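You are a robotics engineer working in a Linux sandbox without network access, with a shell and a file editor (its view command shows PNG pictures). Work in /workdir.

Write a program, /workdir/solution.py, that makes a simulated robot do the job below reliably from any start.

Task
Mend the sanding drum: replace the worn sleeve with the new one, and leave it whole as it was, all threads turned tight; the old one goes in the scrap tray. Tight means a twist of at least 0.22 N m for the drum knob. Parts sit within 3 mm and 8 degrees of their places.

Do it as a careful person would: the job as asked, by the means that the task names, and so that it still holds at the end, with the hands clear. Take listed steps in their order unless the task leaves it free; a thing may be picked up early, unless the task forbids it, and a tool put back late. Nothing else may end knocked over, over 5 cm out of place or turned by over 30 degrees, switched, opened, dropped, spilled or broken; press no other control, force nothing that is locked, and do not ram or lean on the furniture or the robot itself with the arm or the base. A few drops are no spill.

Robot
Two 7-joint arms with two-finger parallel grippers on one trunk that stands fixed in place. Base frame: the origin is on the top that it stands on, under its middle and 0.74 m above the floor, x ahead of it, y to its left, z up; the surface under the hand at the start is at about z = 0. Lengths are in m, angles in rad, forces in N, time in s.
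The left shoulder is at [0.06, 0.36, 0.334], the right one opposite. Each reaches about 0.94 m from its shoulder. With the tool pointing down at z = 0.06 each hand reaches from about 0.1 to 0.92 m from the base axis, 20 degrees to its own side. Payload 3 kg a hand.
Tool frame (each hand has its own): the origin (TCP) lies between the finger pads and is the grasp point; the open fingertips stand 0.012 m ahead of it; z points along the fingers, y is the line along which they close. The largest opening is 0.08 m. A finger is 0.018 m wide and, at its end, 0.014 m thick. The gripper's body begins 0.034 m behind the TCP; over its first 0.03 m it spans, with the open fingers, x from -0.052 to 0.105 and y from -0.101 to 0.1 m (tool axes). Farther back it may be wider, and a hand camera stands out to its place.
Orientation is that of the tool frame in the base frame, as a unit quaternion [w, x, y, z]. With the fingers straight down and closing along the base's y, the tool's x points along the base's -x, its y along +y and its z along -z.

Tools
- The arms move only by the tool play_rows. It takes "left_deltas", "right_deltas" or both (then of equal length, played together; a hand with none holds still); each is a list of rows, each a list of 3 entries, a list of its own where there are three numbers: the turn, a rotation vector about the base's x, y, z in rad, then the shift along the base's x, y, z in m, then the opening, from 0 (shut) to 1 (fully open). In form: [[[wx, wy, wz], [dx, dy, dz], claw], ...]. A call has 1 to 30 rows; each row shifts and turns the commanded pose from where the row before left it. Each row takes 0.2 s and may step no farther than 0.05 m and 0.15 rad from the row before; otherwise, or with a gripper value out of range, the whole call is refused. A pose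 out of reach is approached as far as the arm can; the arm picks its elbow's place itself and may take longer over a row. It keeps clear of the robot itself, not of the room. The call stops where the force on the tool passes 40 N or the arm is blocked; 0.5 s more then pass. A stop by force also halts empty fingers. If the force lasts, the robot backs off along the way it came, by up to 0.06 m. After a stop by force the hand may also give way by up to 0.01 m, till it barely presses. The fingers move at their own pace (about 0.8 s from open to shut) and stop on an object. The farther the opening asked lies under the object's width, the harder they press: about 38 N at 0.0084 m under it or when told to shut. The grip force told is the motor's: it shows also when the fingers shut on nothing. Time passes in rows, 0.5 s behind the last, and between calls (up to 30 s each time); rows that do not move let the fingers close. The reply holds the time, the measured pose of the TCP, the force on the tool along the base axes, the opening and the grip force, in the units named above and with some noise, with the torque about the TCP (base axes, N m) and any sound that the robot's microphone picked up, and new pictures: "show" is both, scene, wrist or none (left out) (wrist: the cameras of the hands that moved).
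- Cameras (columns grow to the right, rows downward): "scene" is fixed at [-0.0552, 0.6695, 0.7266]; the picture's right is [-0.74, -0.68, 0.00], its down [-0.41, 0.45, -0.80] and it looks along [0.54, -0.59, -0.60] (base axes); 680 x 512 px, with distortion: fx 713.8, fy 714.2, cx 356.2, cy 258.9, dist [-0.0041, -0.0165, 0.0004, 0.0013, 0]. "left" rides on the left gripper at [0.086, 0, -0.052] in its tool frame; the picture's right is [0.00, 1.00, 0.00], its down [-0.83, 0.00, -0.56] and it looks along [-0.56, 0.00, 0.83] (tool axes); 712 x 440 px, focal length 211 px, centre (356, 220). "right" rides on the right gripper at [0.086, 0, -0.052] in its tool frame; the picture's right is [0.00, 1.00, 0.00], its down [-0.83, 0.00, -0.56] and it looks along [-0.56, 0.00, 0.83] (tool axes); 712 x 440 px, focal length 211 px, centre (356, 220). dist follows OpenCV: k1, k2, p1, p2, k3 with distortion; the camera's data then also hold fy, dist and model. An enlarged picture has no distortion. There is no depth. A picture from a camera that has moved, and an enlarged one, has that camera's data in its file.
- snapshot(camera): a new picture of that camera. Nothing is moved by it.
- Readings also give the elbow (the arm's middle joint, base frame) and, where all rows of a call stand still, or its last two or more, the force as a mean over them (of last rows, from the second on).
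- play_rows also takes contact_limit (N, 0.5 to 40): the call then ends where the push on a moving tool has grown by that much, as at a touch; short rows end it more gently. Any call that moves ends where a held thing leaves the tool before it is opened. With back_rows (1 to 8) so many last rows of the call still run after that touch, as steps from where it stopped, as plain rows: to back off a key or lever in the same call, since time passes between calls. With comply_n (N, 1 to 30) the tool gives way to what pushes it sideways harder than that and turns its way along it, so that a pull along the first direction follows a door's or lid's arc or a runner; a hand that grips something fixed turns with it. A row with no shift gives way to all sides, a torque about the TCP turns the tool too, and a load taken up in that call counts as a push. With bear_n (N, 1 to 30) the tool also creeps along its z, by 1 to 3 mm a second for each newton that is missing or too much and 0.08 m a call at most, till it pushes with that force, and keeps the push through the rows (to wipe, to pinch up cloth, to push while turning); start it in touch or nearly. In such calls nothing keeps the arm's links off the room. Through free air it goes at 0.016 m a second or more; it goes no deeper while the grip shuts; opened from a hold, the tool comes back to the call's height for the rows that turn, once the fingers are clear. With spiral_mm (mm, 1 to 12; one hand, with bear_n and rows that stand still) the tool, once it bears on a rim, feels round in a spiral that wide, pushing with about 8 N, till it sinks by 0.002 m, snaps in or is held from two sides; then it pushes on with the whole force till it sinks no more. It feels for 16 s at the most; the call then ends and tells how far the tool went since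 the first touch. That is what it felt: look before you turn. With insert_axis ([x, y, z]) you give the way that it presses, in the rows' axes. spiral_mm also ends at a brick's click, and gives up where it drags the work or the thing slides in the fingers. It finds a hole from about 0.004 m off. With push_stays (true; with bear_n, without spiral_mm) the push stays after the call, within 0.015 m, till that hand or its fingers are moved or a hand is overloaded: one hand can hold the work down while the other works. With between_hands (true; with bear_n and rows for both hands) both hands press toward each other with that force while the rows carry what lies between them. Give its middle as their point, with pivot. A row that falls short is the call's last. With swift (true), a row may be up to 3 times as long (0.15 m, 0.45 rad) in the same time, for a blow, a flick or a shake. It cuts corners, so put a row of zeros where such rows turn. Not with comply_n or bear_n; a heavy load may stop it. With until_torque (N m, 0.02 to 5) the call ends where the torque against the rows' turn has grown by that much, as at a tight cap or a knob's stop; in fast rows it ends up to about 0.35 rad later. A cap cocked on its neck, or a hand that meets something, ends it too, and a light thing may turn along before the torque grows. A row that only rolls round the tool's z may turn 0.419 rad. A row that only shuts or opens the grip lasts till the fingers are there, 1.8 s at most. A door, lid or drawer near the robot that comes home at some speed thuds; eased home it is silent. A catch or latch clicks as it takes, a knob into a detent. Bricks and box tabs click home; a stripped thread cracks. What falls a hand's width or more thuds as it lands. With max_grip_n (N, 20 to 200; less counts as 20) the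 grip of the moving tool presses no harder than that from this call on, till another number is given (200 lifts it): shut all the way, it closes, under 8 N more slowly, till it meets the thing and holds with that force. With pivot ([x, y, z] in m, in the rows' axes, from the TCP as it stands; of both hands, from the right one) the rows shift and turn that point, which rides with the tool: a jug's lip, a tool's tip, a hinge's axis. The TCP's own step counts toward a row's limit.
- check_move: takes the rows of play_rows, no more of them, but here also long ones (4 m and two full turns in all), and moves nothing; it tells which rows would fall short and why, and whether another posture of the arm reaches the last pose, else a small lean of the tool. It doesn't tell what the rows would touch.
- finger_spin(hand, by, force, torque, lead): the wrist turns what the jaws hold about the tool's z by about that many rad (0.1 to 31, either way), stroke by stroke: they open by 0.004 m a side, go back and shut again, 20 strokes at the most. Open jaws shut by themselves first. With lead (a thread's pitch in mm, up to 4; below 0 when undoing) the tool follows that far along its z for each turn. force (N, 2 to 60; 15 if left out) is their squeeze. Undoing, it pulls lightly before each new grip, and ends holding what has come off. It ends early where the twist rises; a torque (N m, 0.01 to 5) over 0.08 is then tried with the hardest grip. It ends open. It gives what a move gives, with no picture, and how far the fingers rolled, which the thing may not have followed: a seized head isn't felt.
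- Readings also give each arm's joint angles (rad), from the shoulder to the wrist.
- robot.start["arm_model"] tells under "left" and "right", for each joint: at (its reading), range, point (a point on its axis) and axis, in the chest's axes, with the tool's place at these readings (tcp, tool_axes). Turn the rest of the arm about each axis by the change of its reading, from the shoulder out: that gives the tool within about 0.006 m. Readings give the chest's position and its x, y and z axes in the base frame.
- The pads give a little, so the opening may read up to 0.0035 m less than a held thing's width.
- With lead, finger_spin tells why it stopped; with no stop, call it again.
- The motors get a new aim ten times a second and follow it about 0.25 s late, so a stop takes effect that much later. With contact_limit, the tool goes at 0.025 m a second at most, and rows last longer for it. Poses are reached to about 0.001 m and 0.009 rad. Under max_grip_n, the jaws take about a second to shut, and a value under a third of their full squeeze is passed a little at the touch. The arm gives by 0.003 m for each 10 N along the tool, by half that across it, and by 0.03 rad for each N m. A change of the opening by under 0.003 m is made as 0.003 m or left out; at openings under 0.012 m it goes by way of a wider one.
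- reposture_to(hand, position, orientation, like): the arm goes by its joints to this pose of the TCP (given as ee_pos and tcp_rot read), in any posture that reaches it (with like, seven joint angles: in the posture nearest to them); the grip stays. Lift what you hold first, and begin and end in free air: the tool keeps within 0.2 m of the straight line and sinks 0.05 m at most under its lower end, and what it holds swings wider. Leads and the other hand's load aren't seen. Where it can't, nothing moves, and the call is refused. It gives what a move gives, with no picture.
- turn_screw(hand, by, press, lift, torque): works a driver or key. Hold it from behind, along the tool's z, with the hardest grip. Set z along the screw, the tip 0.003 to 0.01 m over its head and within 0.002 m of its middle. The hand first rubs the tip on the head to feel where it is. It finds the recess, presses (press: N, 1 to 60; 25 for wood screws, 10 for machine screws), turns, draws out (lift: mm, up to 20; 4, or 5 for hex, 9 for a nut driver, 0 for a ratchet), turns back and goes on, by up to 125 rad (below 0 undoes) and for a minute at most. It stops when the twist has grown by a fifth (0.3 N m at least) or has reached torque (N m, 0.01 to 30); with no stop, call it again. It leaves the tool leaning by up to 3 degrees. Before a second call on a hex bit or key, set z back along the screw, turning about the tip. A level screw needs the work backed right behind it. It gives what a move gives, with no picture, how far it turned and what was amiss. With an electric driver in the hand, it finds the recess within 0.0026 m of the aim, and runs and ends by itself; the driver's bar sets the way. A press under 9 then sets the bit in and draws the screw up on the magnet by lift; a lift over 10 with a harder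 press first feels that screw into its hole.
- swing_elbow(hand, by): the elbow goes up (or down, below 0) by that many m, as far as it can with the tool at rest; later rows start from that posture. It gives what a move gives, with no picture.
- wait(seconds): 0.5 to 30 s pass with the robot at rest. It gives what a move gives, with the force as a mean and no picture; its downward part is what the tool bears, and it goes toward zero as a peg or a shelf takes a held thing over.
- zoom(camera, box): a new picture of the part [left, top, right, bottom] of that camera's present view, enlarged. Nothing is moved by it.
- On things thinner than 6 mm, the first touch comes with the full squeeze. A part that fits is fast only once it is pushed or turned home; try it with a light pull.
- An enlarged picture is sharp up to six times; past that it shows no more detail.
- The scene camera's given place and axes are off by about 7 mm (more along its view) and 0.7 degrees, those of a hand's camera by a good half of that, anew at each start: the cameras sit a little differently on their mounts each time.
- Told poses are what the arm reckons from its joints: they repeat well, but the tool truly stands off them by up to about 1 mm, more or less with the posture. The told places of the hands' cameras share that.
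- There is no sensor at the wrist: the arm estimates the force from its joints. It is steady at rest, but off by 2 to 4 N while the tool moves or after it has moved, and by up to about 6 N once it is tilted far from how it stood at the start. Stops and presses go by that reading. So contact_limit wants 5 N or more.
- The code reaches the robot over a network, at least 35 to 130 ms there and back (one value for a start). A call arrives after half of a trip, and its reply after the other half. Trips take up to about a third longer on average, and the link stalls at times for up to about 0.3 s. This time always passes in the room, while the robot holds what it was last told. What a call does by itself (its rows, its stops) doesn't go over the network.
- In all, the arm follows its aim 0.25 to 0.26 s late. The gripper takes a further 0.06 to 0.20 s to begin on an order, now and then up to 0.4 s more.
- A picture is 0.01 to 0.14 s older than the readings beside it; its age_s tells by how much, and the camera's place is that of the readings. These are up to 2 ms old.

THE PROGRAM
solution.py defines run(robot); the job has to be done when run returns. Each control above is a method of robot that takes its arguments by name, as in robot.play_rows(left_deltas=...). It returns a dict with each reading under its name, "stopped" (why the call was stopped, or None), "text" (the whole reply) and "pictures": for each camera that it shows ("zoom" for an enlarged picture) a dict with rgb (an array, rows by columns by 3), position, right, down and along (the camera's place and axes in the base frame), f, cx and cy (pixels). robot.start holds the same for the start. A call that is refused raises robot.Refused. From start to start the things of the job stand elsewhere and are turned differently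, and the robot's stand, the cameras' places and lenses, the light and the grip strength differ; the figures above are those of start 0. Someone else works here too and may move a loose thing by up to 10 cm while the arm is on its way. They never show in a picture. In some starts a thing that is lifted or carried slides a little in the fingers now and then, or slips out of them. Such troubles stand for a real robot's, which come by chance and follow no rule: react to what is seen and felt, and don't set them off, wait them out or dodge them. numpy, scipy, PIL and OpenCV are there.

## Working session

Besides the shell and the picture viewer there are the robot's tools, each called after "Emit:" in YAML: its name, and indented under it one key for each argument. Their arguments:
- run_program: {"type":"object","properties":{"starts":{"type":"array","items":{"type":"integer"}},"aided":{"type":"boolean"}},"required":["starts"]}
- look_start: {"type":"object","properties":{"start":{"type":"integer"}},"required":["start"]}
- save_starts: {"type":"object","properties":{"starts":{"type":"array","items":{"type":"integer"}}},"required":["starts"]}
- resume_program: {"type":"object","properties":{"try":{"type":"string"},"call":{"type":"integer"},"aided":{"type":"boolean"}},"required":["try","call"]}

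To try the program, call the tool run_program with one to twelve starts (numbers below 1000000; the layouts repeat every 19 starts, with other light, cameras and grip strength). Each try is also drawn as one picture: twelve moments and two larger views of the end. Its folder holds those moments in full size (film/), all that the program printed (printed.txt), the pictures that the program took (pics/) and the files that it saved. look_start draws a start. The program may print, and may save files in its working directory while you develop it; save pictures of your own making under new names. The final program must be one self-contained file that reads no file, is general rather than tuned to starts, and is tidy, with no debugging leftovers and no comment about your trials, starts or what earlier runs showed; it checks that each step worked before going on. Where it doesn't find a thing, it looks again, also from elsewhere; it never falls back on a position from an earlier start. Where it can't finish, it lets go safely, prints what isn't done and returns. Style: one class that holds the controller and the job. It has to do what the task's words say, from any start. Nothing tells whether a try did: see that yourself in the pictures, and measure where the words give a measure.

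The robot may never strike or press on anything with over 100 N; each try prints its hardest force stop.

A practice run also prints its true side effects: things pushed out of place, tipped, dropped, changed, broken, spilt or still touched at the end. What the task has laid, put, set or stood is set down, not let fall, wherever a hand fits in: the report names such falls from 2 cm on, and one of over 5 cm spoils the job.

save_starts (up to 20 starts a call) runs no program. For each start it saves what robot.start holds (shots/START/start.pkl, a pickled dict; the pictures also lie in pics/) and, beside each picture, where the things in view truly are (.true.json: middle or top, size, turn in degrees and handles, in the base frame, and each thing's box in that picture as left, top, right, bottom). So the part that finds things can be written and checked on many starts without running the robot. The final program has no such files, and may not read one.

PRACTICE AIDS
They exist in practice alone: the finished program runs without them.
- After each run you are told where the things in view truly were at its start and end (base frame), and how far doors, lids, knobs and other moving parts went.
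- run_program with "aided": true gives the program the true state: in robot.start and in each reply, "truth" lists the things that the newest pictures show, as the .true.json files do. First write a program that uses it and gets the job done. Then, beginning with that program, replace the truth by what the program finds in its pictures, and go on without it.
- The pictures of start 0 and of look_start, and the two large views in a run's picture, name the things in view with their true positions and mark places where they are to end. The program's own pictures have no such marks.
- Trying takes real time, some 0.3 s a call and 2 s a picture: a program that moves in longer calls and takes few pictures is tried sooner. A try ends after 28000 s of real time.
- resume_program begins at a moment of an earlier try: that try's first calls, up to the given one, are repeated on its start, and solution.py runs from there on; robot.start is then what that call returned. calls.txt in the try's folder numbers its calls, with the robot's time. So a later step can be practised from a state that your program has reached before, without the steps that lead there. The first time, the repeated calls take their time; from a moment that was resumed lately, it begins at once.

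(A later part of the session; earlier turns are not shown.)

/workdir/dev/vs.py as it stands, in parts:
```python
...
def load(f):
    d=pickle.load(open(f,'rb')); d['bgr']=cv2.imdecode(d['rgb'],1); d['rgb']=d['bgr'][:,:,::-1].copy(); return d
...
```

View /workdir/runs/017_start0/film.png

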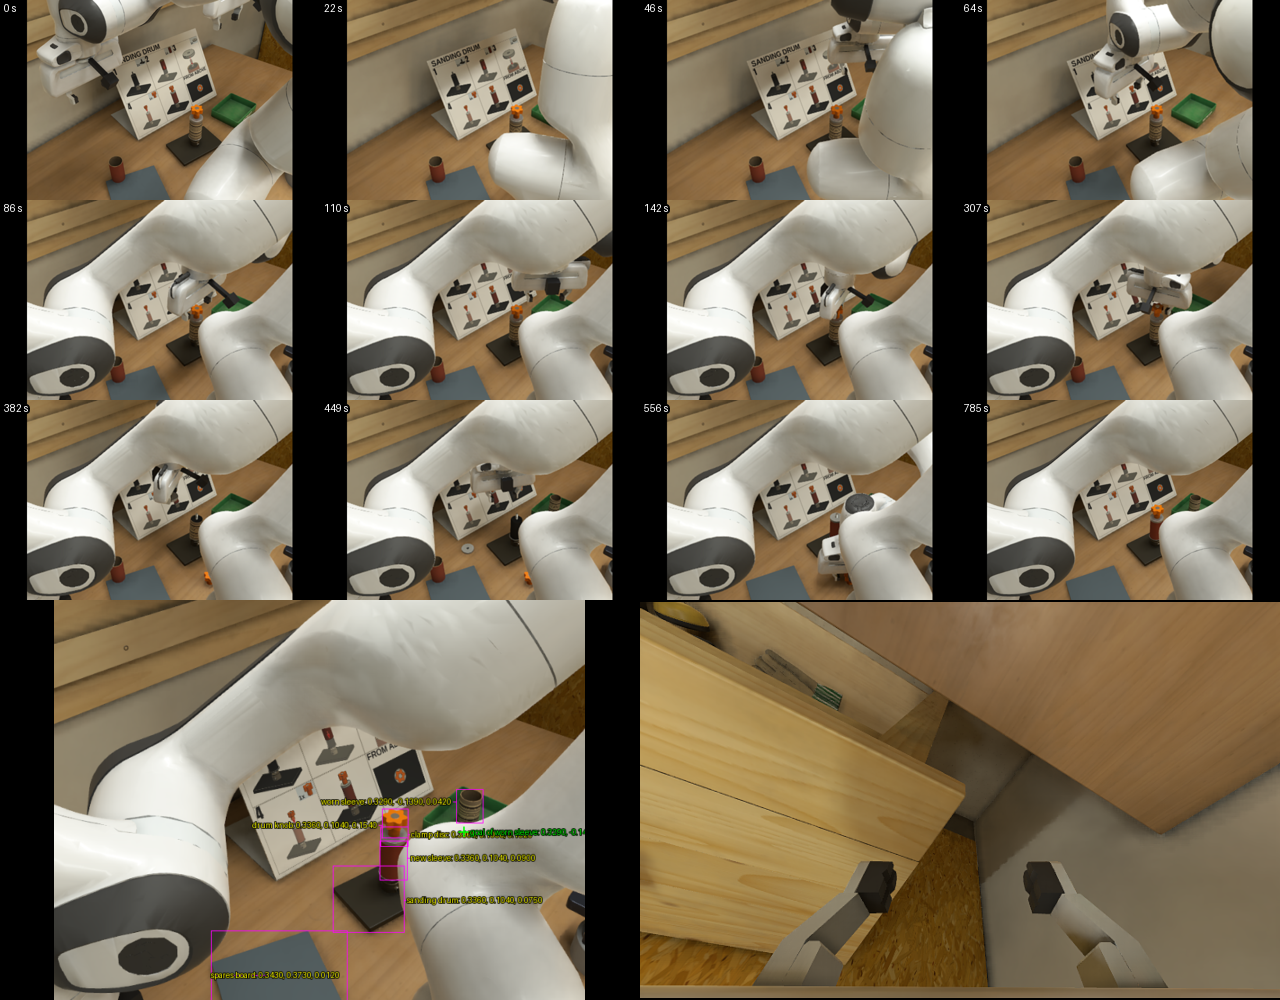

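Emit:
run_program:
  starts: [2,4,6,11,12,18]
  aided: true

```text
start 2: the program ran to its end; ended at 492 s after 259 calls; force stops 0; side effects: none; picture: runs/018_start2/film.png
truly, at the start (base frame, m): sanding drum middle [0.261, -0.011, 0.075], turned -113.0 degrees; new sleeve middle [0.427, 0.171, 0.021], turned -87.0 degrees; clamp disc middle [0.261, -0.011, 0.132], turned -113.0 degrees; drum knob middle [0.261, -0.011, 0.154], turned -113.0 degrees; worn sleeve middle [0.261, -0.011, 0.09], turned -113.0 degrees; scrap tray top [0.319, -0.254, 0.004], turned 97.0 degrees; leaflet middle [0.551, -0.088, 0.133], turned -88.0 degrees; scrap tray middle [0.319, -0.254, 0.018], turned -83.0 degrees; spares board middle [0.276, 0.224, 0.012], turned -83.0 degrees
truly, at the end (base frame, m): sanding drum middle [0.261, -0.011, 0.075], turned -113.0 degrees; new sleeve middle [0.427, 0.171, 0.021], turned -87.0 degrees; clamp disc middle [0.36, -0.103, 0.004], turned -153.0 degrees; worn sleeve middle [0.32, -0.256, 0.042], turned 118.0 degrees; scrap tray top [0.319, -0.254, 0.004], turned 97.0 degrees; spares board middle [0.276, 0.224, 0.012], turned -83.0 degrees; leaflet middle [0.551, -0.088, 0.133], turned -88.0 degrees; scrap tray middle [0.319, -0.254, 0.018], turned -83.0 degrees
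Setback: the hand did not get where it was sent
Setback: there is no clear way
Setback: there is no clear way
Setback: there is no clear way
Setback: there is no clear way
Setback: there is no clear way
Setback: there is no clear way
Setback: there is no clear way
Setback: there is no clear way
Setback: there is no clear way
Setback: there is no clear way
Setback: there is no clear way
Setback: there is no clear way
Setback: there is no clear way
Setback: there is no clear way
Setback: there is no clear way
Setback: there is no clear way
Setback: there is no clear way
Setback: there is no clear way
Setback: there is no clear way
Setback: there is no clear way
Setback: there is no clear way
Setback: there is no clear way
Setback: there is no clear way
Setback: there is no clear way
Setback: there is no clear way
Setback: there is no clear way
Setback: there is no clear way
Not done: fit the new sleeve; fit the clamp disc; screw the knob tight; check the scrap tray; take the hands clear

start 4: the program ran to its end; ended at 346 s after 174 calls; force stops 0; side effects: none; picture: runs/018_start4/film.png
truly, at the start (base frame, m): sanding drum middle [0.274, 0.143, 0.075], turned -139.0 degrees; new sleeve middle [0.366, 0.205, 0.021], turned 34.0 degrees; clamp disc middle [0.274, 0.143, 0.132], turned -139.0 degrees; drum knob middle [0.274, 0.143, 0.154], turned -139.0 degrees; worn sleeve middle [0.274, 0.143, 0.09], turned -139.0 degrees; scrap tray top [0.353, -0.139, 0.004], turned 68.0 degrees; leaflet middle [0.575, 0.018, 0.133], turned -86.0 degrees; scrap tray middle [0.353, -0.139, 0.018], turned -112.0 degrees; spares board middle [0.332, 0.362, 0.012], turned -80.0 degrees
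truly, at the end (base frame, m): sanding drum middle [0.274, 0.141, 0.075], turned -139.0 degrees; new sleeve middle [0.366, 0.205, 0.021], turned 34.0 degrees; clamp disc middle [0.274, 0.141, 0.132], turned -139.0 degrees; drum knob middle [0.274, 0.141, 0.162], turned -127.0 degrees; worn sleeve middle [0.274, 0.141, 0.09], turned -139.0 degrees; scrap tray top [0.353, -0.139, 0.004], turned 68.0 degrees; spares board middle [0.332, 0.362, 0.012], turned -80.0 degrees; leaflet middle [0.575, 0.018, 0.133], turned -86.0 degrees; scrap tray middle [0.353, -0.139, 0.018], turned -112.0 degrees
Setback: there is no clear way
Setback: there is no clear way
Setback: there is no clear way
Setback: there is no clear way
Setback: there is no clear way
Setback: there is no clear way
Setback: there is no clear way
Setback: there is no clear way
Setback: there is no clear way
Setback: there is no clear way
Setback: there is no clear way
Setback: there is no clear way
Setback: there is no clear way
Setback: there is no clear way
Setback: there is no clear way
Setback: there is no clear way
Setback: there is no clear way
Setback: there is no clear way
Setback: there is no clear way
Setback: there is no clear way
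Setback: there is no clear way
Setback: there is no clear way
Setback: there is no clear way
Setback: there is no clear way
Setback: there is no clear way
Setback: there is no clear way
Not done: take off the knob; take off the clamp disc; put the worn sleeve in the scrap tray; fit the new sleeve; fit the clamp disc; screw the knob tight; check the scrap tray; take the hands clear

start 6: the program ran to its end; ended at 865 s after 453 calls; force stops 0; side effects: none; picture: runs/018_start6/film.png
truly, at the start (base frame, m): sanding drum middle [0.273, -0.043, 0.075], turned -135.0 degrees; new sleeve middle [0.483, 0.25, 0.021], turned 98.0 degrees; clamp disc middle [0.273, -0.043, 0.132], turned -135.0 degrees; drum knob middle [0.273, -0.043, 0.154], turned -135.0 degrees; worn sleeve middle [0.273, -0.043, 0.09], turned -135.0 degrees; scrap tray top [0.354, -0.359, 0.004], turned 84.0 degrees; leaflet middle [0.6, -0.196, 0.133], turned -87.0 degrees; scrap tray middle [0.354, -0.359, 0.018], turned -96.0 degrees; spares board middle [0.344, 0.208, 0.012], turned -82.0 degrees
truly, at the end (base frame, m): sanding drum middle [0.272, -0.043, 0.075], turned -135.0 degrees; new sleeve middle [0.272, -0.043, 0.09], turned 96.0 degrees; clamp disc middle [0.272, -0.043, 0.132], turned -151.0 degrees; drum knob middle [0.272, -0.043, 0.154], turned 140.0 degrees; worn sleeve middle [0.355, -0.36, 0.042], turned 179.0 degrees; scrap tray top [0.354, -0.359, 0.004], turned 84.0 degrees; scrap tray middle [0.354, -0.359, 0.018], turned -96.0 degrees
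Setback: the hand did not get where it was sent
Setback: there is no clear way
The drum is mended.

start 11: the program ran to its end; ended at 851 s after 431 calls; force stops 0; side effects: none; picture: runs/018_start11/film.png
truly, at the start (base frame, m): sanding drum middle [0.369, -0.077, 0.075], turned -58.0 degrees; new sleeve middle [0.366, 0.094, 0.021], turned -157.0 degrees; clamp disc middle [0.369, -0.077, 0.132], turned -58.0 degrees; drum knob middle [0.369, -0.077, 0.154], turned -58.0 degrees; worn sleeve middle [0.369, -0.077, 0.09], turned -58.0 degrees; scrap tray top [0.296, -0.313, 0.004], turned 78.0 degrees; scrap tray middle [0.296, -0.313, 0.018], turned -102.0 degrees; leaflet middle [0.6, -0.007, 0.133], turned -90.0 degrees; spares board middle [0.301, 0.242, 0.012], turned -111.0 degrees
truly, at the end (base frame, m): sanding drum middle [0.369, -0.08, 0.075], turned -57.0 degrees; new sleeve middle [0.369, -0.08, 0.09], turned -131.0 degrees; clamp disc middle [0.37, -0.08, 0.132], turned -18.0 degrees; drum knob middle [0.369, -0.08, 0.154], turned 36.0 degrees; worn sleeve middle [0.3, -0.313, 0.042], turned 147.0 degrees; scrap tray top [0.296, -0.313, 0.004], turned 78.0 degrees; scrap tray middle [0.296, -0.313, 0.018], turned -102.0 degrees
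The drum is mended.

start 12: the program ran to its end; ended at 875 s after 443 calls; force stops 0; side effects: none; picture: runs/018_start12/film.png
truly, at the start (base frame, m): sanding drum middle [0.235, 0.035, 0.075], turned -73.0 degrees; new sleeve middle [0.341, 0.09, 0.021], turned -127.0 degrees; clamp disc middle [0.235, 0.035, 0.132], turned -73.0 degrees; drum knob middle [0.235, 0.035, 0.154], turned -73.0 degrees; worn sleeve middle [0.235, 0.035, 0.09], turned -73.0 degrees; scrap tray top [0.333, -0.227, 0.004], turned 103.0 degrees; leaflet middle [0.535, 0.068, 0.133], turned -92.0 degrees; spares board middle [0.299, 0.284, 0.012], turned -96.0 degrees; scrap tray middle [0.333, -0.227, 0.018], turned -77.0 degrees
truly, at the end (base frame, m): sanding drum middle [0.234, 0.036, 0.075], turned -73.0 degrees; new sleeve middle [0.233, 0.035, 0.09], turned -49.0 degrees; clamp disc middle [0.234, 0.035, 0.132], turned -68.0 degrees; drum knob middle [0.234, 0.036, 0.154], turned -25.0 degrees; worn sleeve middle [0.333, -0.229, 0.042], turned -96.0 degrees; scrap tray top [0.333, -0.227, 0.004], turned 103.0 degrees; spares board middle [0.299, 0.284, 0.012], turned -96.0 degrees
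Setback: the fingers missed the new sleeve
Setback: the new sleeve was not where it was expected
The drum is mended.

start 18: the program ran to its end; ended at 346 s after 169 calls; force stops 0; side effects: none; picture: runs/018_start18/film.png
truly, at the start (base frame, m): sanding drum middle [0.423, 0.055, 0.075], turned -65.0 degrees; new sleeve middle [0.359, 0.174, 0.021], turned -176.0 degrees; clamp disc middle [0.423, 0.055, 0.132], turned -65.0 degrees; drum knob middle [0.423, 0.055, 0.154], turned -65.0 degrees; worn sleeve middle [0.423, 0.055, 0.09], turned -65.0 degrees; scrap tray top [0.369, -0.168, 0.004], turned 103.0 degrees; scrap tray middle [0.369, -0.168, 0.018], turned -77.0 degrees; spares board middle [0.35, 0.319, 0.012], turned -88.0 degrees; leaflet middle [0.636, 0.119, 0.133], turned -94.0 degrees
truly, at the end (base frame, m): sanding drum middle [0.423, 0.055, 0.075], turned -65.0 degrees; new sleeve middle [0.359, 0.174, 0.021], turned -176.0 degrees; clamp disc middle [0.423, 0.055, 0.132], turned -64.0 degrees; drum knob middle [0.423, 0.055, 0.162], turned 96.0 degrees; worn sleeve middle [0.423, 0.055, 0.09], turned -64.0 degrees; scrap tray top [0.369, -0.168, 0.004], turned 103.0 degrees; leaflet middle [0.636, 0.119, 0.133], turned -94.0 degrees; scrap tray middle [0.369, -0.168, 0.018], turned -77.0 degrees; spares board middle [0.35, 0.319, 0.012], turned -88.0 degrees
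Setback: there is no clear way
Setback: there is no clear way
Setback: there is no clear way
Setback: there is no clear way
Setback: there is no clear way
Setback: there is no clear way
Setback: there is no clear way
Setback: there is no clear way
Setback: there is no clear way
Setback: there is no clear way
Setback: there is no clear way
Setback: there is no clear way
Setback: there is no clear way
Setback: there is no clear way
Setback: there is no clear way
Setback: there is no clear way
Setback: there is no clear way
Setback: there is no clear way
Setback: there is no clear way
Setback: there is no clear way
Setback: there is no clear way
Setback: there is no clear way
Setback: there is no clear way
Setback: there is no clear way
Setback: there is no clear way
Setback: there is no clear way
Not done: take off the knob; take off the clamp disc; put the worn sleeve in the scrap tray; fit the new sleeve; fit the clamp disc; screw the knob tight; check the scrap tray; take the hands clear
```

```bash
cd /workdir; for s in 2 4 18; do echo == $s; n=$(grep -n SETBACK runs/018_start$s/log.txt | head -1 | cut -d: -f1); sed -n "$((n-9)),$((n+4))p" runs/018_start$s/log.txt | cut -c1-330; done
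```

```text
== 2
439 TAKE new sleeve left [0.396 0.169 0.026] lean 0.7 yaw -3.08
444   c play_r l  [0.3201, -0.2556, 0.1334] w 0.0662 F [0.5, -2.0, -0.1] q [1.09, 0.6, 0.09, 1.74, -0.06, 0.79, -1.94] 
446   c repost l  [0.3705, -0.1221, 0.1333] w 0.0662 F [1.3, -0.9, -1.9] q [0.97, 0.37, 0.09, 2.13, -0.61, 0.69, -1.49] 
448   c repost l  [0.401, -0.0093, 0.1339] w 0.0662 F [0.6, -1.0, -0.7] q [0.87, 0.21, 0.05, 2.41, -1.13, 0.64, -1.1] 
449   c repost l  [0.4097, 0.085, 0.1331] w 0.0662 F [2.4, -1.1, -1.7] q [0.8, 0.07, -0.05, 2.62, -1.6, 0.56, -0.81] 
450   c repost l  [0.3958, 0.1691, 0.1333] w 0.0662 F [1.3, -0.8, 0.4] q [0.67, -0.07, -0.15, 2.79, -2.03, 0.42, -0.61] 
452   c play_r l  [0.396, 0.1688, 0.0864] w 0.0662 F [0.8, -0.5, -1.9] q [0.69, 0.11, -0.13, 2.73, -2.2, 0.47, -0.37] 
452 sight 36 new sleeve  1 0.95  ([0.427, 0.1707, 0.0215], 90.2) d [-0.1 -0.2  0.1] err [ 0.3  0.3 -0.4] truetilt 90
459   c play_r l  [0.4322, 0.1739, 0.0858] w 0.0662 F [-0.2, 0.5, -0.2] q [-0.59, 0.83, 0.73, 2.08, -2.84, -0.57, -2.08] ['left hand out of reach, approached as far as the arm can: row 19 (row 19: joint 5, 6 at its end (1 is at the s']
459 SETBACK RuntimeError('the hand did not get where it was sent')
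459 TAKE new sleeve left [0.396 0.169 0.027] lean 0.7 yaw -3.08
462   c play_r l  [0.4322, 0.174, 0.0857] w 0.0662 F [-0.3, 0.4, -0.1] q [-0.59, 0.83, 0.73, 2.08, -2.84, -0.57, -2.07] 
462 SETBACK RuntimeError('there is no clear way')
462 TAKE new sleeve left [0.396 0.169 0.027] lean 0.7 yaw -3.08
== 4
319   c play_r r {'contact_limit': 7} [0.2728, 0.1425, 0.1714] w 0.0664 F [-0.3, -2.1, 1.9] q [1.15, 0.22, 0.02, 2.23, -0.01, 0.69, 0.77] 
320   c play_r r {'contact_limit': 7} [0.2736, 0.1432, 0.1727] w 0.0664 F [-1.5, -0.9, 0.3] q [1.15, 0.22, 0.02, 2.23, 0.0, 0.69, 0.75] 
320 sight 25 knob  1 0.78  ([0.2732, 0.1423, 0.161], 0.7) d [-0.1 -0.3  0.4] err [ 0.2  1.5 -0. ] truetilt 0
321   c play_r r {'contact_limit': 7} [0.2731, 0.1413, 0.1722] w 0.0664 F [0.7, -1.2, 1.1] q [1.15, 0.22, 0.02, 2.24, -0.01, 0.67, 0.77] 
322   c play_r r {'contact_limit': 7} [0.2724, 0.143, 0.1721] w 0.0664 F [-0.3, -0.5, 1.6] q [1.15, 0.22, 0.02, 2.23, 0.0, 0.69, 0.78] 
323   c play_r r {'contact_limit': 7} [0.2738, 0.1423, 0.1732] w 0.0664 F [0.2, -1.0, 0.4] q [1.15, 0.22, 0.02, 2.23, -0.01, 0.69, 0.78] 
324   c play_r r {'contact_limit': 7} [0.2736, 0.1426, 0.1721] w 0.0664 F [-1.2, -0.8, 0.1] q [1.15, 0.22, 0.02, 2.23, -0.0, 0.69, 0.76] 
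325   c play_r r {'max_grip_n': 200} [0.2741, 0.1417, 0.172] w 0.0362 F [1.2, -2.6, 0.5] q [1.15, 0.22, 0.02, 2.23, -0.0, 0.69, 0.77] 
335   c finger r {'by': -31} [0.274, 0.1401, 0.1782] w 0.0362 F [-1.9, -1.2, 0.5] q [0.21, 0.36, 0.96, 2.22, -0.44, 0.75, -3.65] ['fingers rolled: -4.712', 'strokes: 2', 'stopped: it has come off its thread and is still held']
335 SETBACK RuntimeError('there is no clear way')
335 SETBACK RuntimeError('there is no clear way')
335 SETBACK RuntimeError('there is no clear way')
335 SETBACK RuntimeError('there is no clear way')
335 SETBACK RuntimeError('there is no clear way')
== 18
319   c play_r r {'contact_limit': 7} [0.4226, 0.0566, 0.173] w 0.0659 F [0.2, -1.5, 0.2] q [0.84, 0.24, 0.01, 2.21, 0.0, 0.69, 1.25] 
320   c play_r r {'contact_limit': 7} [0.4219, 0.0551, 0.173] w 0.0659 F [0.9, -1.0, 0.6] q [0.84, 0.23, 0.01, 2.21, -0.01, 0.7, 1.27] 
320 sight 25 knob  1 0.76  ([0.4224, 0.0556, 0.162], 0.4) d [-0.2  0.   0.6] err [-0.1  0.7 -1. ] truetilt 0
321   c play_r r {'contact_limit': 7} [0.4235, 0.0554, 0.1741] w 0.0659 F [1.0, 0.1, -0.2] q [0.84, 0.23, 0.01, 2.21, 0.0, 0.7, 1.27] 
322   c play_r r {'contact_limit': 7} [0.4215, 0.0558, 0.173] w 0.0659 F [0.2, -0.2, 0.4] q [0.85, 0.24, 0.01, 2.21, -0.01, 0.7, 1.29] 
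322   c play_r r {'contact_limit': 7} [0.423, 0.0554, 0.1742] w 0.0659 F [-0.3, 1.1, 0.3] q [0.84, 0.23, 0.01, 2.21, 0.0, 0.7, 1.27] 
323   c play_r r {'contact_limit': 7} [0.4218, 0.0558, 0.1729] w 0.0659 F [0.2, 0.4, 1.3] q [0.85, 0.24, 0.01, 2.2, -0.0, 0.71, 1.29] 
324   c play_r r {'max_grip_n': 200} [0.4212, 0.0551, 0.1727] w 0.0363 F [-3.0, -2.7, 2.7] q [0.85, 0.24, 0.01, 2.21, -0.01, 0.7, 1.29] 
334   c finger r {'by': -31} [0.4223, 0.0554, 0.1794] w 0.0363 F [-0.4, -0.3, 0.9] q [-0.08, 0.38, 0.95, 2.19, -0.44, 0.77, -3.65] ['fingers rolled: -5.236', 'strokes: 2', 'stopped: it has come off its thread and is still held']
334 SETBACK RuntimeError('there is no clear way')
334 SETBACK RuntimeError('there is no clear way')
334 SETBACK RuntimeError('there is no clear way')
334 SETBACK RuntimeError('there is no clear way')
334 SETBACK RuntimeError('there is no clear way')
```

```bash
cd /workdir; for s in 6 12; do echo == $s; n=$(grep -n 'STEP bring (.new' runs/018_start$s/log.txt | head -1 | cut -d: -f1);  m=$(grep -n 'STEP bring (.clamp disc., .drum' runs/018_start$s/log.txt | head -1 | cut -d: -f1); sed -n "$n,${m}p" runs/018_start$s/log.txt | grep -v "contact_limit': 7" | sed 's/ F \[[^]]*\]//' | cut -c1-200; done; python - <<'E'
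import pickle,numpy as np
d=pickle.load(open('/workdir/shots/0/start.pkl','rb'))
for h in ('left','right'): print(np.round(d['arm_model'][h]['range'],2).tolist())
E
```

```text
== 6
424 STEP bring ('new sleeve', 'drum') real 242
424 TAKE new sleeve right [0.453 0.248 0.028] lean 0.3 yaw 0.14
432   c play_r r  [0.3571, -0.36, 0.1328] w 0.0655 q [0.04, -0.11, -0.05, 2.76, 0.0, 0.91, -3.14] 
434   c play_r r  [0.3567, -0.3607, 0.2805] w 0.0655 q [0.05, -0.45, -0.06, 2.62, -0.01, 1.39, -3.12] 
436   c repost r  [0.3801, -0.2402, 0.2798] w 0.0655 q [0.42, -0.4, -0.03, 2.58, -0.06, 1.24, -1.96] 
439   c repost r  [0.4112, -0.0985, 0.2798] w 0.0655 q [0.71, -0.18, -0.02, 2.39, -0.15, 1.09, -0.87] 
441   c repost r  [0.4383, 0.0656, 0.2799] w 0.0655 q [0.78, 0.12, 0.12, 2.07, -0.27, 0.96, 0.16] 
443   c repost r  [0.4536, 0.2481, 0.2798] w 0.0655 q [1.06, 0.49, -0.02, 1.57, -0.28, 0.91, 1.05] 
445   c play_r r  [0.4536, 0.2465, 0.0878] w 0.0655 q [1.07, 0.78, -0.06, 1.62, -0.35, 0.58, 1.16] 
445 sight 36 new sleeve  1 0.89  ([0.4837, 0.2513, 0.0222], 90.0) d [-0.1 -0.7 -0.3] err [-1.3  1.2 -0.9] truetilt 90
450   c play_r r  [0.4834, 0.2563, 0.0876] w 0.0655 q [1.49, 1.57, -1.45, 0.79, 1.22, 1.63, 2.07] ['right hand out of reach, approached as far as the arm can: row 16 (row 16: joint 7 at its end (1 is 
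450 SETBACK RuntimeError('the hand did not get where it was sent')
450 TAKE new sleeve right [0.453 0.247 0.027] lean 0.3 yaw 0.14
455   c play_r r  [0.4839, 0.2558, 0.0878] w 0.0655 q [1.49, 1.57, -1.45, 0.79, 1.22, 1.63, 2.07] 
455 SETBACK RuntimeError('there is no clear way')
455 TAKE new sleeve right [0.514 0.256 0.027] lean 0.2 yaw -3.0
460   c play_r r  [0.4839, 0.2558, 0.0878] w 0.0655 q [1.49, 1.57, -1.45, 0.79, 1.22, 1.63, 2.07] 
461   c play_r r  [0.4842, 0.2557, 0.1185] w 0.0655 q [1.5, 1.53, -1.46, 0.8, 1.19, 1.66, 2.06] 
463   c repost r  [0.4788, 0.2445, 0.1177] w 0.0655 q [1.44, 1.42, -1.23, 0.78, 1.01, 1.68, 1.33] 
464   c repost r  [0.4767, 0.2386, 0.1182] w 0.0655 q [1.36, 1.29, -0.93, 0.8, 0.76, 1.62, 0.69] 
466   c repost r  [0.4788, 0.2368, 0.118] w 0.0655 q [1.28, 1.25, -0.78, 0.77, 0.69, 1.63, -0.1] 
468   c repost r  [0.4855, 0.2388, 0.1177] w 0.0655 q [1.13, 1.15, -0.42, 0.81, 0.42, 1.53, -0.88] 
470   c repost r  [0.4969, 0.244, 0.1178] w 0.0655 q [1.05, 1.13, -0.28, 0.81, 0.35, 1.47, -1.61] 
472   c repost r  [0.5143, 0.2555, 0.1181] w 0.0655 q [0.89, 1.11, 0.02, 0.84, 0.12, 1.34, -2.42] 
472   c play_r r  [0.5144, 0.256, 0.087] w 0.0655 q [0.89, 1.17, 0.03, 0.81, 0.12, 1.31, -2.43] 
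472 sight 37 new sleeve  1 0.87  ([0.4832, 0.2514, 0.0216], 90.1) d [-0.5  0.1 -0.7] err [ 0.3 -1.4 -0.7] truetilt 90
479   c play_r r  [0.4564, 0.2382, 0.0865] w 0.0655 q [1.5, 0.88, -0.58, 1.63, 0.54, 0.63, 0.3] 
483 sight 38 new sleeve  1 0.86  ([0.4836, 0.2513, 0.0223], 89.9) d [ 0.4 -0.1  0.7] err [-1.3  0.9 -1. ] truetilt 90
489   c play_r r {'max_grip_n': 20} [0.4558, 0.2386, 0.0274] w 0.0425 q [1.46, 0.99, -0.52, 1.57, 0.59, 0.56, 0.26] 
491   c play_r r  [0.4556, 0.2387, 0.0885] w 0.0417 q [1.5, 0.87, -0.57, 1.63, 0.53, 0.63, 0.29] 
492   c repost r  [0.4618, 0.211, 0.0888] w 0.0417 q [1.24, 0.81, -0.33, 1.55, 0.24, 0.85, 0.67] 
494   c repost r  [0.4827, 0.1815, 0.0891] w 0.0417 q [1.04, 0.84, -0.16, 1.42, 0.04, 1.08, 1.04] 
495   c repost r  [0.5146, 0.1561, 0.0885] w 0.0417 q [0.89, 0.92, -0.01, 1.24, -0.16, 1.29, 1.42] 
496   c play_r r  [0.5153, 0.1569, 0.0586] w 0.0417 q [0.9, 0.98, -0.01, 1.23, -0.16, 1.25, 1.43] 
496 sight 39 new sleeve held 1 0.84  ([0.5448, 0.1364, 0.0501], 94.6) d [ 4.4 -4.1 -0.7] err [-0.6  0.7 -0.2] truetilt 95
497   c play_r r  [0.5104, 0.1601, 0.0597] w 0.0417 q [0.9, 0.97, -0.01, 1.23, -0.15, 1.24, 1.44] 
498   c play_r r  [0.5108, 0.1612, 0.0595] w 0.0417 q [0.9, 0.98, -0.01, 1.23, -0.16, 1.25, 1.43] 
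498   c play_r r  [0.5102, 0.1601, 0.0593] w 0.0417 q [0.9, 0.97, -0.01, 1.24, -0.16, 1.24, 1.44] 
499   c play_r r  [0.5102, 0.1601, 0.0592] w 0.0417 q [0.9, 0.98, -0.01, 1.22, -0.15, 1.26, 1.44] 
499 LOWER new sleeve table [0.5396 0.1394 0.0507] hold [-34.7  -1.4  12.8] [-0.98 -0.07  0.2 ]
502   c play_r r {'contact_limit': 6} [0.5104, 0.1606, 0.0272] w 0.0413 q [0.9, 1.04, -0.01, 1.19, -0.15, 1.22, 1.44] ['stopped in row 9 (right hand): the force on the tool changed by as much as was a
502 lowered short -2.2
503   c play_r r  [0.5107, 0.1609, 0.0287] w 0.0659 q [0.9, 1.04, -0.01, 1.2, -0.15, 1.22, 1.44] 
504   c play_r r  [0.5106, 0.1607, 0.0879] w 0.0663 q [0.9, 0.93, -0.01, 1.23, -0.15, 1.29, 1.43] 
504 sight 40 new sleeve  1 0.85  ([0.5397, 0.1402, 0.021], 90.1) d [-0.1  0.3  2.3] err [-0.1  1.4 -0.4] truetilt 90
504 TAKE new sleeve right [0.513 0.156 0.026] lean 0.7 yaw 2.6
511   c play_r r  [0.5107, 0.1606, 0.0874] w 0.0663 q [0.9, 0.93, -0.01, 1.23, -0.15, 1.3, 1.43] 
512   c play_r r  [0.5103, 0.16, 0.1171] w 0.0663 q [0.9, 0.88, -0.01, 1.24, -0.15, 1.34, 1.43] 
514   c repost r  [0.5171, 0.1428, 0.1177] w 0.0663 q [0.94, 0.78, 0.0, 1.48, -0.53, 1.15, 0.21] 
517   c repost r  [0.5139, 0.1563, 0.1173] w 0.0663 q [0.97, 0.72, 0.03, 1.63, -0.9, 0.99, -1.02] 
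518   c play_r r  [0.5122, 0.1567, 0.0865] w 0.0663 q [0.97, 0.78, 0.02, 1.61, -0.92, 0.96, -0.98] 
518 sight 41 new sleeve  1 0.96  ([0.5391, 0.1403, 0.0205], 89.7) d [-0.6  0.1 -0.5] err [-0.8 -1.2 -0. ] truetilt 90
519   c play_r r  [0.5133, 0.1558, 0.0861] w 0.0663 q [0.98, 0.78, 0.01, 1.61, -0.92, 0.96, -0.98] 
524 sight 42 new sleeve  1 0.94  ([0.5393, 0.1403, 0.0213], 89.7) d [ 0.2 -0.   0.1] err [-0.1 -1.3 -0.5] truetilt 90
529   c play_r r {'max_grip_n': 20} [0.5128, 0.1562, 0.026] w 0.041 q [0.98, 0.9, 0.0, 1.56, -0.96, 0.9, -0.93] 
532   c play_r r  [0.5129, 0.1553, 0.1296] w 0.041 q [0.96, 0.69, 0.04, 1.64, -0.9, 1.0, -1.03] 
533   c repost r  [0.4011, 0.1124, 0.1293] w 0.041 q [1.03, 0.56, 0.03, 1.8, -0.44, 1.17, -1.55] 
535   c repost r  [0.2684, 0.0971, 0.1289] w 0.041 q [1.06, 0.48, 0.05, 1.92, 0.06, 1.31, -2.11] 
536   c repost r  [0.1545, 0.1116, 0.1286] w 0.041 q [1.18, 0.48, -0.03, 2.0, 0.59, 1.4, -2.71] 
537   c play_r r  [0.1536, 0.1119, 0.0988] w 0.041 q [1.18, 0.54, -0.01, 1.99, 0.59, 1.35, -2.74] 
537 sight 43 new sleeve held 1 0.82  ([0.1488, 0.1106, 0.0664], 0.9) d [-0.6  0.4 -1.5] err [-0.  -1.5 -0.6] truetilt 180
538   c play_r r  [0.1549, 0.1109, 0.1011] w 0.041 q [1.18, 0.52, -0.02, 2.0, 0.58, 1.33, -2.73] 
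539   c play_r r  [0.1539, 0.1116, 0.0996] w 0.041 q [1.18, 0.54, -0.01, 1.99, 0.58, 1.35, -2.73] 
540   c play_r r  [0.1538, 0.1114, 0.101] w 0.041 q [1.18, 0.53, -0.01, 2.0, 0.58, 1.33, -2.73] 
540   c play_r r  [0.1548, 0.1109, 0.1003] w 0.041 q [1.18, 0.53, -0.01, 2.0, 0.58, 1.34, -2.73] 
540 LOWER new sleeve table [0.1503 0.1097 0.0679] hold [21.5 -0.3 24.7] [-0.75 -0.01 -0.66]
543   c play_r r {'contact_limit': 6} [0.1549, 0.1113, 0.0706] w 0.041 q [1.16, 0.6, 0.0, 1.98, 0.58, 1.3, -2.75] ['stopped in row 9 (right hand): the force on the tool changed by as much as was asked
543 lowered short 0.2
544   c play_r r  [0.1549, 0.1113, 0.0705] w 0.0659 q [1.16, 0.6, 0.0, 1.98, 0.58, 1.3, -2.75] 
546   c play_r r  [0.1548, 0.1105, 0.1302] w 0.0659 q [1.14, 0.47, 0.02, 2.01, 0.56, 1.38, -2.7] 
546 sight 44 new sleeve  1 0.86  ([0.1503, 0.1103, 0.0373], 0.5) d [-0.1  0.2 -0.9] err [ 1.  -1.1 -0.1] truetilt 180
546 TAKE new sleeve right [0.15  0.11  0.069] lean 0.5 yaw -2.66
547   c play_r r  [0.1549, 0.1107, 0.1306] w 0.0659 q [1.14, 0.47, 0.02, 2.01, 0.56, 1.38, -2.7] 
549   c play_r r  [0.1502, 0.1103, 0.1292] w 0.0659 q [1.25, 0.31, 0.02, 2.2, 0.4, 1.03, -2.63] 
549 sight 45 new sleeve  1 0.88  ([0.1505, 0.1103, 0.0381], 0.2) d [ 0.2 -0.   0.1] err [ 0.9 -0.9 -0.5] truetilt 180
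550   c play_r r  [0.1501, 0.1103, 0.1291] w 0.0659 q [1.25, 0.31, 0.02, 2.2, 0.4, 1.03, -2.63] 
554 sight 46 new sleeve  1 0.86  ([0.1504, 0.1101, 0.038], 0.9) d [-0.1 -0.1 -0.1] err [ 0.8 -0.8 -0.4] truetilt 180
556   c play_r r {'max_grip_n': 20} [0.1506, 0.1102, 0.0689] w 0.0413 q [1.27, 0.44, 0.01, 2.19, 0.44, 0.92, -2.69] 
559   c play_r r  [0.1503, 0.1099, 0.2739] w 0.0413 q [1.21, 0.07, 0.04, 2.12, 0.35, 1.34, -2.52] 
561   c repost r  [0.1968, -0.0178, 0.2749] w 0.0413 q [1.18, -0.48, 0.02, 2.71, 0.01, 0.91, -1.66] 
562   c play_r r  [0.1966, -0.0175, 0.245] w 0.0413 q [1.17, -0.42, 0.02, 2.75, 0.01, 0.81, -1.66] 
562 sight 47 spindle  1 0.89  ([0.2728, -0.041, 0.0996], 0.4) d [-0.3  0.3 -0.4] err [-0.5 -0.9  0. ] truetilt 0
563   c play_r r  [0.1966, -0.0171, 0.2804] w 0.0413 q [1.17, -0.49, 0.02, 2.7, 0.01, 0.93, -1.66] 
566   c repost r  [0.2732, -0.0413, 0.2797] w 0.0413 q [0.96, -0.12, -0.02, 2.31, 0.08, 1.45, -3.01] 
567   c play_r r  [0.2727, -0.0404, 0.2273] w 0.0413 q [0.96, -0.05, -0.02, 2.37, 0.08, 1.31, -3.02] 
567 sight 48 new sleeve held 1 0.84  ([0.2716, -0.0403, 0.1966], 1.2) d [-0.9  0.1  0.2] err [ 0.4 -0.8  0.2] truetilt 180
568   c play_r r  [0.2742, -0.0406, 0.226] w 0.0413 q [0.96, -0.03, -0.02, 2.36, 0.08, 1.32, -3.02] 
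568   c play_r r  [0.2744, -0.0406, 0.2269] w 0.0413 q [0.96, -0.03, -0.02, 2.35, 0.09, 1.34, -3.03] 
569   c play_r r  [0.2742, -0.0405, 0.227] w 0.0413 q [0.96, -0.04, -0.02, 2.36, 0.08, 1.33, -3.02] 
570   c play_r r  [0.2742, -0.0405, 0.227] w 0.0413 q [0.96, -0.04, -0.02, 2.36, 0.08, 1.33, -3.02] 
570 LOWER new sleeve drum [ 0.2727 -0.0408  0.1963] hold [14.  -0.8 27.3] [-0.5  -0.   -0.87]
572   c play_r r {'contact_limit': 9} [0.2744, -0.0406, 0.1932] w 0.0421 q [0.95, 0.03, -0.01, 2.39, 0.08, 1.24, -3.03] ['stopped in row 11 (right hand): the force on the tool changed by as much as wa
582   c play_r r {'spiral_mm': 4} [0.2736, -0.0425, 0.1204] w 0.0421 q [0.94, 0.17, 0.01, 2.44, 0.09, 1.03, -3.05] ['the right tool went since the first touch: [-0.0005, -0.0015, -0.0352]', 'stopped i
582 lowered short -0.3
583   c play_r r  [0.2736, -0.0425, 0.1203] w 0.0663 q [0.94, 0.17, 0.01, 2.44, 0.09, 1.03, -3.05] 
584   c play_r r  [0.2733, -0.0426, 0.1805] w 0.0663 q [0.93, 0.03, 0.02, 2.42, 0.09, 1.18, -3.04] 
584 sight 49 new sleeve  1 0.84  ([0.2727, -0.0416, 0.0894], 0.6) d [ 0.3  0.7 -0.3] err [ 1.  -1.2  0.1] truetilt 180
584 STEP bring ('clamp disc', 'drum') real 345
== 12
442 STEP bring ('new sleeve', 'drum') real 245
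442 TAKE new sleeve right [0.365 0.072 0.026] lean 0.0 yaw 2.5
449   c play_r r  [0.3318, -0.2284, 0.1331] w 0.0661 q [0.46, -0.1, -0.02, 2.75, 0.03, 0.9, -3.12] 
452   c play_r r  [0.3311, -0.2288, 0.2797] w 0.0661 q [0.46, -0.44, -0.03, 2.62, 0.02, 1.37, -3.1] 
453   c repost r  [0.3527, -0.0881, 0.2803] w 0.0661 q [0.74, -0.27, -0.0, 2.47, 0.02, 1.14, -2.28] 
455   c repost r  [0.3657, 0.0725, 0.2796] w 0.0661 q [0.79, 0.01, 0.16, 2.2, 0.0, 0.94, -1.54] 
458   c play_r r  [0.3655, 0.0712, 0.087] w 0.0661 q [0.8, 0.38, 0.15, 2.3, -0.12, 0.47, -1.46] 
458 sight 36 new sleeve  1 0.87  ([0.3407, 0.0906, 0.0211], 90.3) d [ 0.1  0.2 -0.3] err [-0.6 -0.3 -0.1] truetilt 90
463   c play_r r  [0.3519, 0.1183, 0.0868] w 0.0661 q [0.54, 0.49, 0.46, 2.17, -0.42, 0.56, -3.05] 
469 sight 37 new sleeve  1 0.82  ([0.3401, 0.0901, 0.021], 89.8) d [-0.6 -0.5 -0.1] err [-0.2 -0.9 -0. ] truetilt 90
476   c play_r r {'max_grip_n': 20} [0.3513, 0.1188, 0.0258] w 0.0035 q [0.6, 0.64, 0.39, 2.12, -0.51, 0.48, -2.97] 
478   c play_r r  [0.3513, 0.1188, 0.0257] w 0.0658 q [0.6, 0.64, 0.39, 2.12, -0.51, 0.48, -2.97] 
478 SETBACK RuntimeError('the fingers missed the new sleeve')
478 TAKE new sleeve right [0.365 0.071 0.026] lean 0.0 yaw 2.49
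481   c play_r r  [0.3513, 0.1188, 0.0257] w 0.0658 q [0.6, 0.64, 0.39, 2.12, -0.51, 0.48, -2.97] 
484   c play_r r  [0.3511, 0.1183, 0.1456] w 0.0658 q [0.44, 0.37, 0.58, 2.17, -0.32, 0.68, -3.1] 
485   c repost r  [0.3589, 0.0883, 0.1464] w 0.0658 q [0.77, 0.27, 0.21, 2.24, -0.13, 0.66, -2.35] 
487   c repost r  [0.3647, 0.0711, 0.1463] w 0.0658 q [0.89, 0.23, 0.06, 2.3, -0.02, 0.6, -1.52] 
489   c play_r r  [0.3645, 0.0715, 0.0863] w 0.0658 q [0.93, 0.37, 0.02, 2.3, -0.01, 0.47, -1.53] 
489 sight 38 new sleeve  1 0.41 FAIL ([0.329, 0.0794, 0.0181], 85.5) d [-11.1 -10.7  -3. ] err [-14.4  -0.9   2.9] truetilt 90
492   c play_r r  [0.3647, 0.0714, 0.2608] w 0.0658 q [0.9, 0.03, 0.06, 2.23, -0.0, 0.88, -1.54] 
496   c repost r  [0.3343, 0.0719, 0.2601] w 0.0658 q [0.88, -0.02, 0.12, 2.29, 0.0, 0.87, 1.0] 
497   c play_r r  [0.3344, 0.0709, 0.2602] w 0.0658 q [0.88, -0.02, 0.12, 2.29, 0.01, 0.87, 1.0] 
497 map [('scrap tray', [0.328, -0.212], 105), ('spares board', [0.3, 0.284], 175)] missed ['drum base']
497 sight 39 new sleeve  11 0.91  ([0.3394, 0.0703, 0.0208], 90.2) d [  5.8  -0.5 -21.2] err [0.6 0.3 0.2] truetilt 90
497 SETBACK RuntimeError('the new sleeve was not where it was expected')
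497 TAKE new sleeve right [0.342 0.101 0.026] lean 0.8 yaw 1.49
505   c play_r r  [0.3344, 0.0709, 0.2602] w 0.0658 q [0.88, -0.02, 0.12, 2.29, 0.01, 0.87, 1.0] 
508   c repost r  [0.3415, 0.101, 0.2607] w 0.0658 q [1.13, 0.53, -0.0, 1.51, -0.26, 1.86, -0.33] 
510   c play_r r  [0.3429, 0.1016, 0.0856] w 0.0658 q [1.13, 0.79, -0.01, 1.56, -0.25, 1.57, -0.27] 
510 sight 40 new sleeve  1 0.95  ([0.3401, 0.0704, 0.0205], 90.3) d [ 0.6  0.1 -0.6] err [-0.7 -0.   0. ] truetilt 90
511   c play_r r  [0.3474, 0.0999, 0.0861] w 0.0658 q [1.09, 0.81, -0.02, 1.51, -0.16, 1.61, -0.18] 
517 sight 41 new sleeve  1 0.92  ([0.3402, 0.0703, 0.0212], 89.7) d [ 0.2 -0.1 -0. ] err [-0.1 -0.2 -0.4] truetilt 90
523   c play_r r {'max_grip_n': 20} [0.3481, 0.1008, 0.0264] w 0.0409 q [1.08, 0.92, -0.01, 1.47, -0.17, 1.53, -0.17] 
526   c play_r r  [0.3482, 0.1004, 0.1891] w 0.0409 q [1.1, 0.65, -0.02, 1.5, -0.16, 1.78, -0.21] 
528   c repost r  [0.3099, -0.0391, 0.1888] w 0.0409 q [0.88, 0.26, -0.02, 2.12, 0.1, 1.52, -0.69] 
529   c repost r  [0.3062, -0.152, 0.1894] w 0.0409 q [0.66, 0.0, -0.13, 2.48, 0.28, 1.39, -1.28] 
531   c repost r  [0.3463, -0.26, 0.1893] w 0.0409 q [0.17, -0.08, -0.06, 2.58, 0.39, 1.34, -1.91] 
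533   c repost r  [0.4266, -0.3876, 0.1891] w 0.0409 q [-0.3, 0.07, -0.01, 2.42, 0.5, 1.35, -2.49] 
534   c play_r r  [0.4272, -0.3866, 0.0985] w 0.0409 q [-0.29, 0.29, 0.0, 2.41, 0.54, 1.16, -2.59] 
534 sight 42 new sleeve held 1 0.71  ([0.418, -0.3811, 0.0648], 169.7) d [-2.2  2.5 -2.7] err [-2.7 -0.   1.5] truetilt 170
535   c play_r r  [0.4293, -0.3895, 0.1022] w 0.0409 q [-0.29, 0.28, -0.0, 2.4, 0.53, 1.17, -2.59] 
536   c play_r r  [0.4292, -0.3894, 0.102] w 0.0409 q [-0.29, 0.28, -0.0, 2.4, 0.53, 1.17, -2.59] 
536 LOWER new sleeve table [ 0.42   -0.3839  0.0683] hold [18.   0.7 30.4] [0.69 0.01 0.72]
539   c play_r r {'contact_limit': 6} [0.429, -0.3898, 0.0756] w 0.0409 q [-0.3, 0.35, 0.0, 2.39, 0.55, 1.12, -2.62] ['stopped in row 9 (right hand): the force on the tool changed by as much as was as
539 lowered short 3.9
540   c play_r r  [0.429, -0.3899, 0.0756] w 0.0661 q [-0.3, 0.35, 0.0, 2.39, 0.55, 1.12, -2.62] 
541   c play_r r  [0.4287, -0.3893, 0.1356] w 0.0661 q [-0.3, 0.19, -0.0, 2.41, 0.51, 1.24, -2.55] 
541 sight 43 new sleeve  1 0.74  ([0.4131, -0.3855, 0.0356], 179.2) d [-6.8 -1.1 -6.3] err [-1.8 -0.3  5.1] truetilt 179
541 TAKE new sleeve right [ 0.413 -0.385  0.069] lean 0.2 yaw 2.22
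544   c play_r r  [0.429, -0.3894, 0.1355] w 0.0661 q [-0.3, 0.2, -0.0, 2.41, 0.51, 1.24, -2.55] 
546   c play_r r  [0.4293, -0.3895, 0.2806] w 0.0661 q [-0.31, -0.09, -0.02, 2.34, 0.46, 1.56, -2.4] 
548   c repost r  [0.4132, -0.3851, 0.2796] w 0.0661 q [-0.1, -0.45, -0.03, 2.65, 0.14, 1.09, -2.43] 
550   c play_r r  [0.4126, -0.3855, 0.1295] w 0.0661 q [-0.05, -0.09, -0.06, 2.78, 0.24, 0.61, -2.54] 
550 sight 44 new sleeve  1 0.91  ([0.4142, -0.3902, 0.0377], 0.3) d [ 1.1 -4.7 -0.3] err [-0.2  0.8  0.4] truetilt 179
551   c play_r r  [0.4148, -0.3898, 0.13] w 0.0661 q [-0.06, -0.08, -0.06, 2.77, 0.24, 0.61, -2.55] 
557 sight 45 new sleeve  1 0.88  ([0.4144, -0.3897, 0.0377], 0.3) d [ 0.2  0.5 -0.3] err [-0.5  0.3  0.4] truetilt 179
562   c play_r r {'max_grip_n': 20} [0.414, -0.3897, 0.0687] w 0.0416 q [-0.04, 0.13, -0.04, 2.75, 0.38, 0.42, -2.66] 
565   c play_r r  [0.4135, -0.3894, 0.2796] w 0.0416 q [-0.08, -0.45, -0.07, 2.65, 0.12, 1.09, -2.42] 
566   c repost r  [0.3749, -0.2611, 0.2799] w 0.0416 q [0.26, -0.56, -0.03, 2.74, 0.14, 1.07, -1.94] 
568   c repost r  [0.3138, -0.1365, 0.2803] w 0.0416 q [0.69, -0.56, -0.02, 2.75, 0.12, 1.02, -1.38] 
569   c repost r  [0.2621, -0.0169, 0.2802] w 0.0416 q [1.0, -0.37, 0.01, 2.6, 0.09, 0.95, -0.89] 
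571   c repost r  [0.2229, 0.1155, 0.2804] w 0.0416 q [1.18, -0.07, 0.06, 2.3, 0.0, 0.92, -0.47] 
572   c play_r r  [0.2229, 0.1149, 0.2443] w 0.0416 q [1.17, -0.02, 0.07, 2.34, -0.0, 0.82, -0.46] 
572 sight 46 spindle  1 0.89  ([0.2336, 0.0356, 0.0996], 0.2) d [ 0.3 -0.4 -0.4] err [ 0.4  0.5 -0. ] truetilt 0
576   c repost r  [0.2339, 0.0352, 0.2442] w 0.0416 q [1.18, -0.13, -0.05, 2.43, 0.08, 1.03, -2.83] 
577   c play_r r  [0.233, 0.0351, 0.2269] w 0.0416 q [1.18, -0.1, -0.04, 2.44, 0.07, 0.98, -2.84] 
577 sight 47 new sleeve held 1 0.85  ([0.2319, 0.0348, 0.1958], 0.9) d [-1.2 -0.6 -0.4] err [-0.9 -0.7  0.3] truetilt 180
578   c play_r r  [0.236, 0.0362, 0.2275] w 0.0416 q [1.18, -0.09, -0.05, 2.43, 0.09, 0.99, -2.86] 
579   c play_r r  [0.2345, 0.0361, 0.2261] w 0.0416 q [1.18, -0.09, -0.05, 2.44, 0.09, 0.99, -2.86] 
580   c play_r r  [0.2349, 0.0361, 0.2272] w 0.0416 q [1.18, -0.09, -0.05, 2.43, 0.08, 1.0, -2.85] 
580   c play_r r  [0.2356, 0.0359, 0.2267] w 0.0416 q [1.18, -0.09, -0.05, 2.43, 0.09, 0.99, -2.86] 
580 LOWER new sleeve drum [0.234  0.0356 0.1957] hold [ 5.1 -0.7 30.7] [-0.21 -0.01 -0.98]
587   c play_r r {'contact_limit': 9} [0.2345, 0.0358, 0.1211] w 0.0423 q [1.16, 0.14, -0.02, 2.49, 0.12, 0.71, -2.9] ['stopped in row 28 (right hand): the force on the tool changed by as much as was 
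587 lowered short 0.1
588   c play_r r  [0.2352, 0.0358, 0.1211] w 0.0665 q [1.16, 0.14, -0.02, 2.49, 0.12, 0.71, -2.9] 
589   c play_r r  [0.2349, 0.035, 0.1805] w 0.0665 q [1.14, -0.0, -0.01, 2.47, 0.1, 0.86, -2.88] 
589 sight 48 new sleeve  1 0.89  ([0.2335, 0.0359, 0.0903], 0.7) d [0.6 0.4 0.2] err [ 0.2 -1.  -0.3] truetilt 180
589 STEP bring ('clamp disc', 'drum') real 335
[[-2.86, 2.86], [-1.73, 1.73], [-2.86, 2.86], [0.1, 3.04], [-2.86, 2.86], [-0.58, 3.12], [-3.65, 2.08]]
[[-2.86, 2.86], [-1.73, 1.73], [-2.86, 2.86], [0.1, 3.04], [-2.86, 2.86], [-0.58, 3.12], [-3.65, 2.08]]
```

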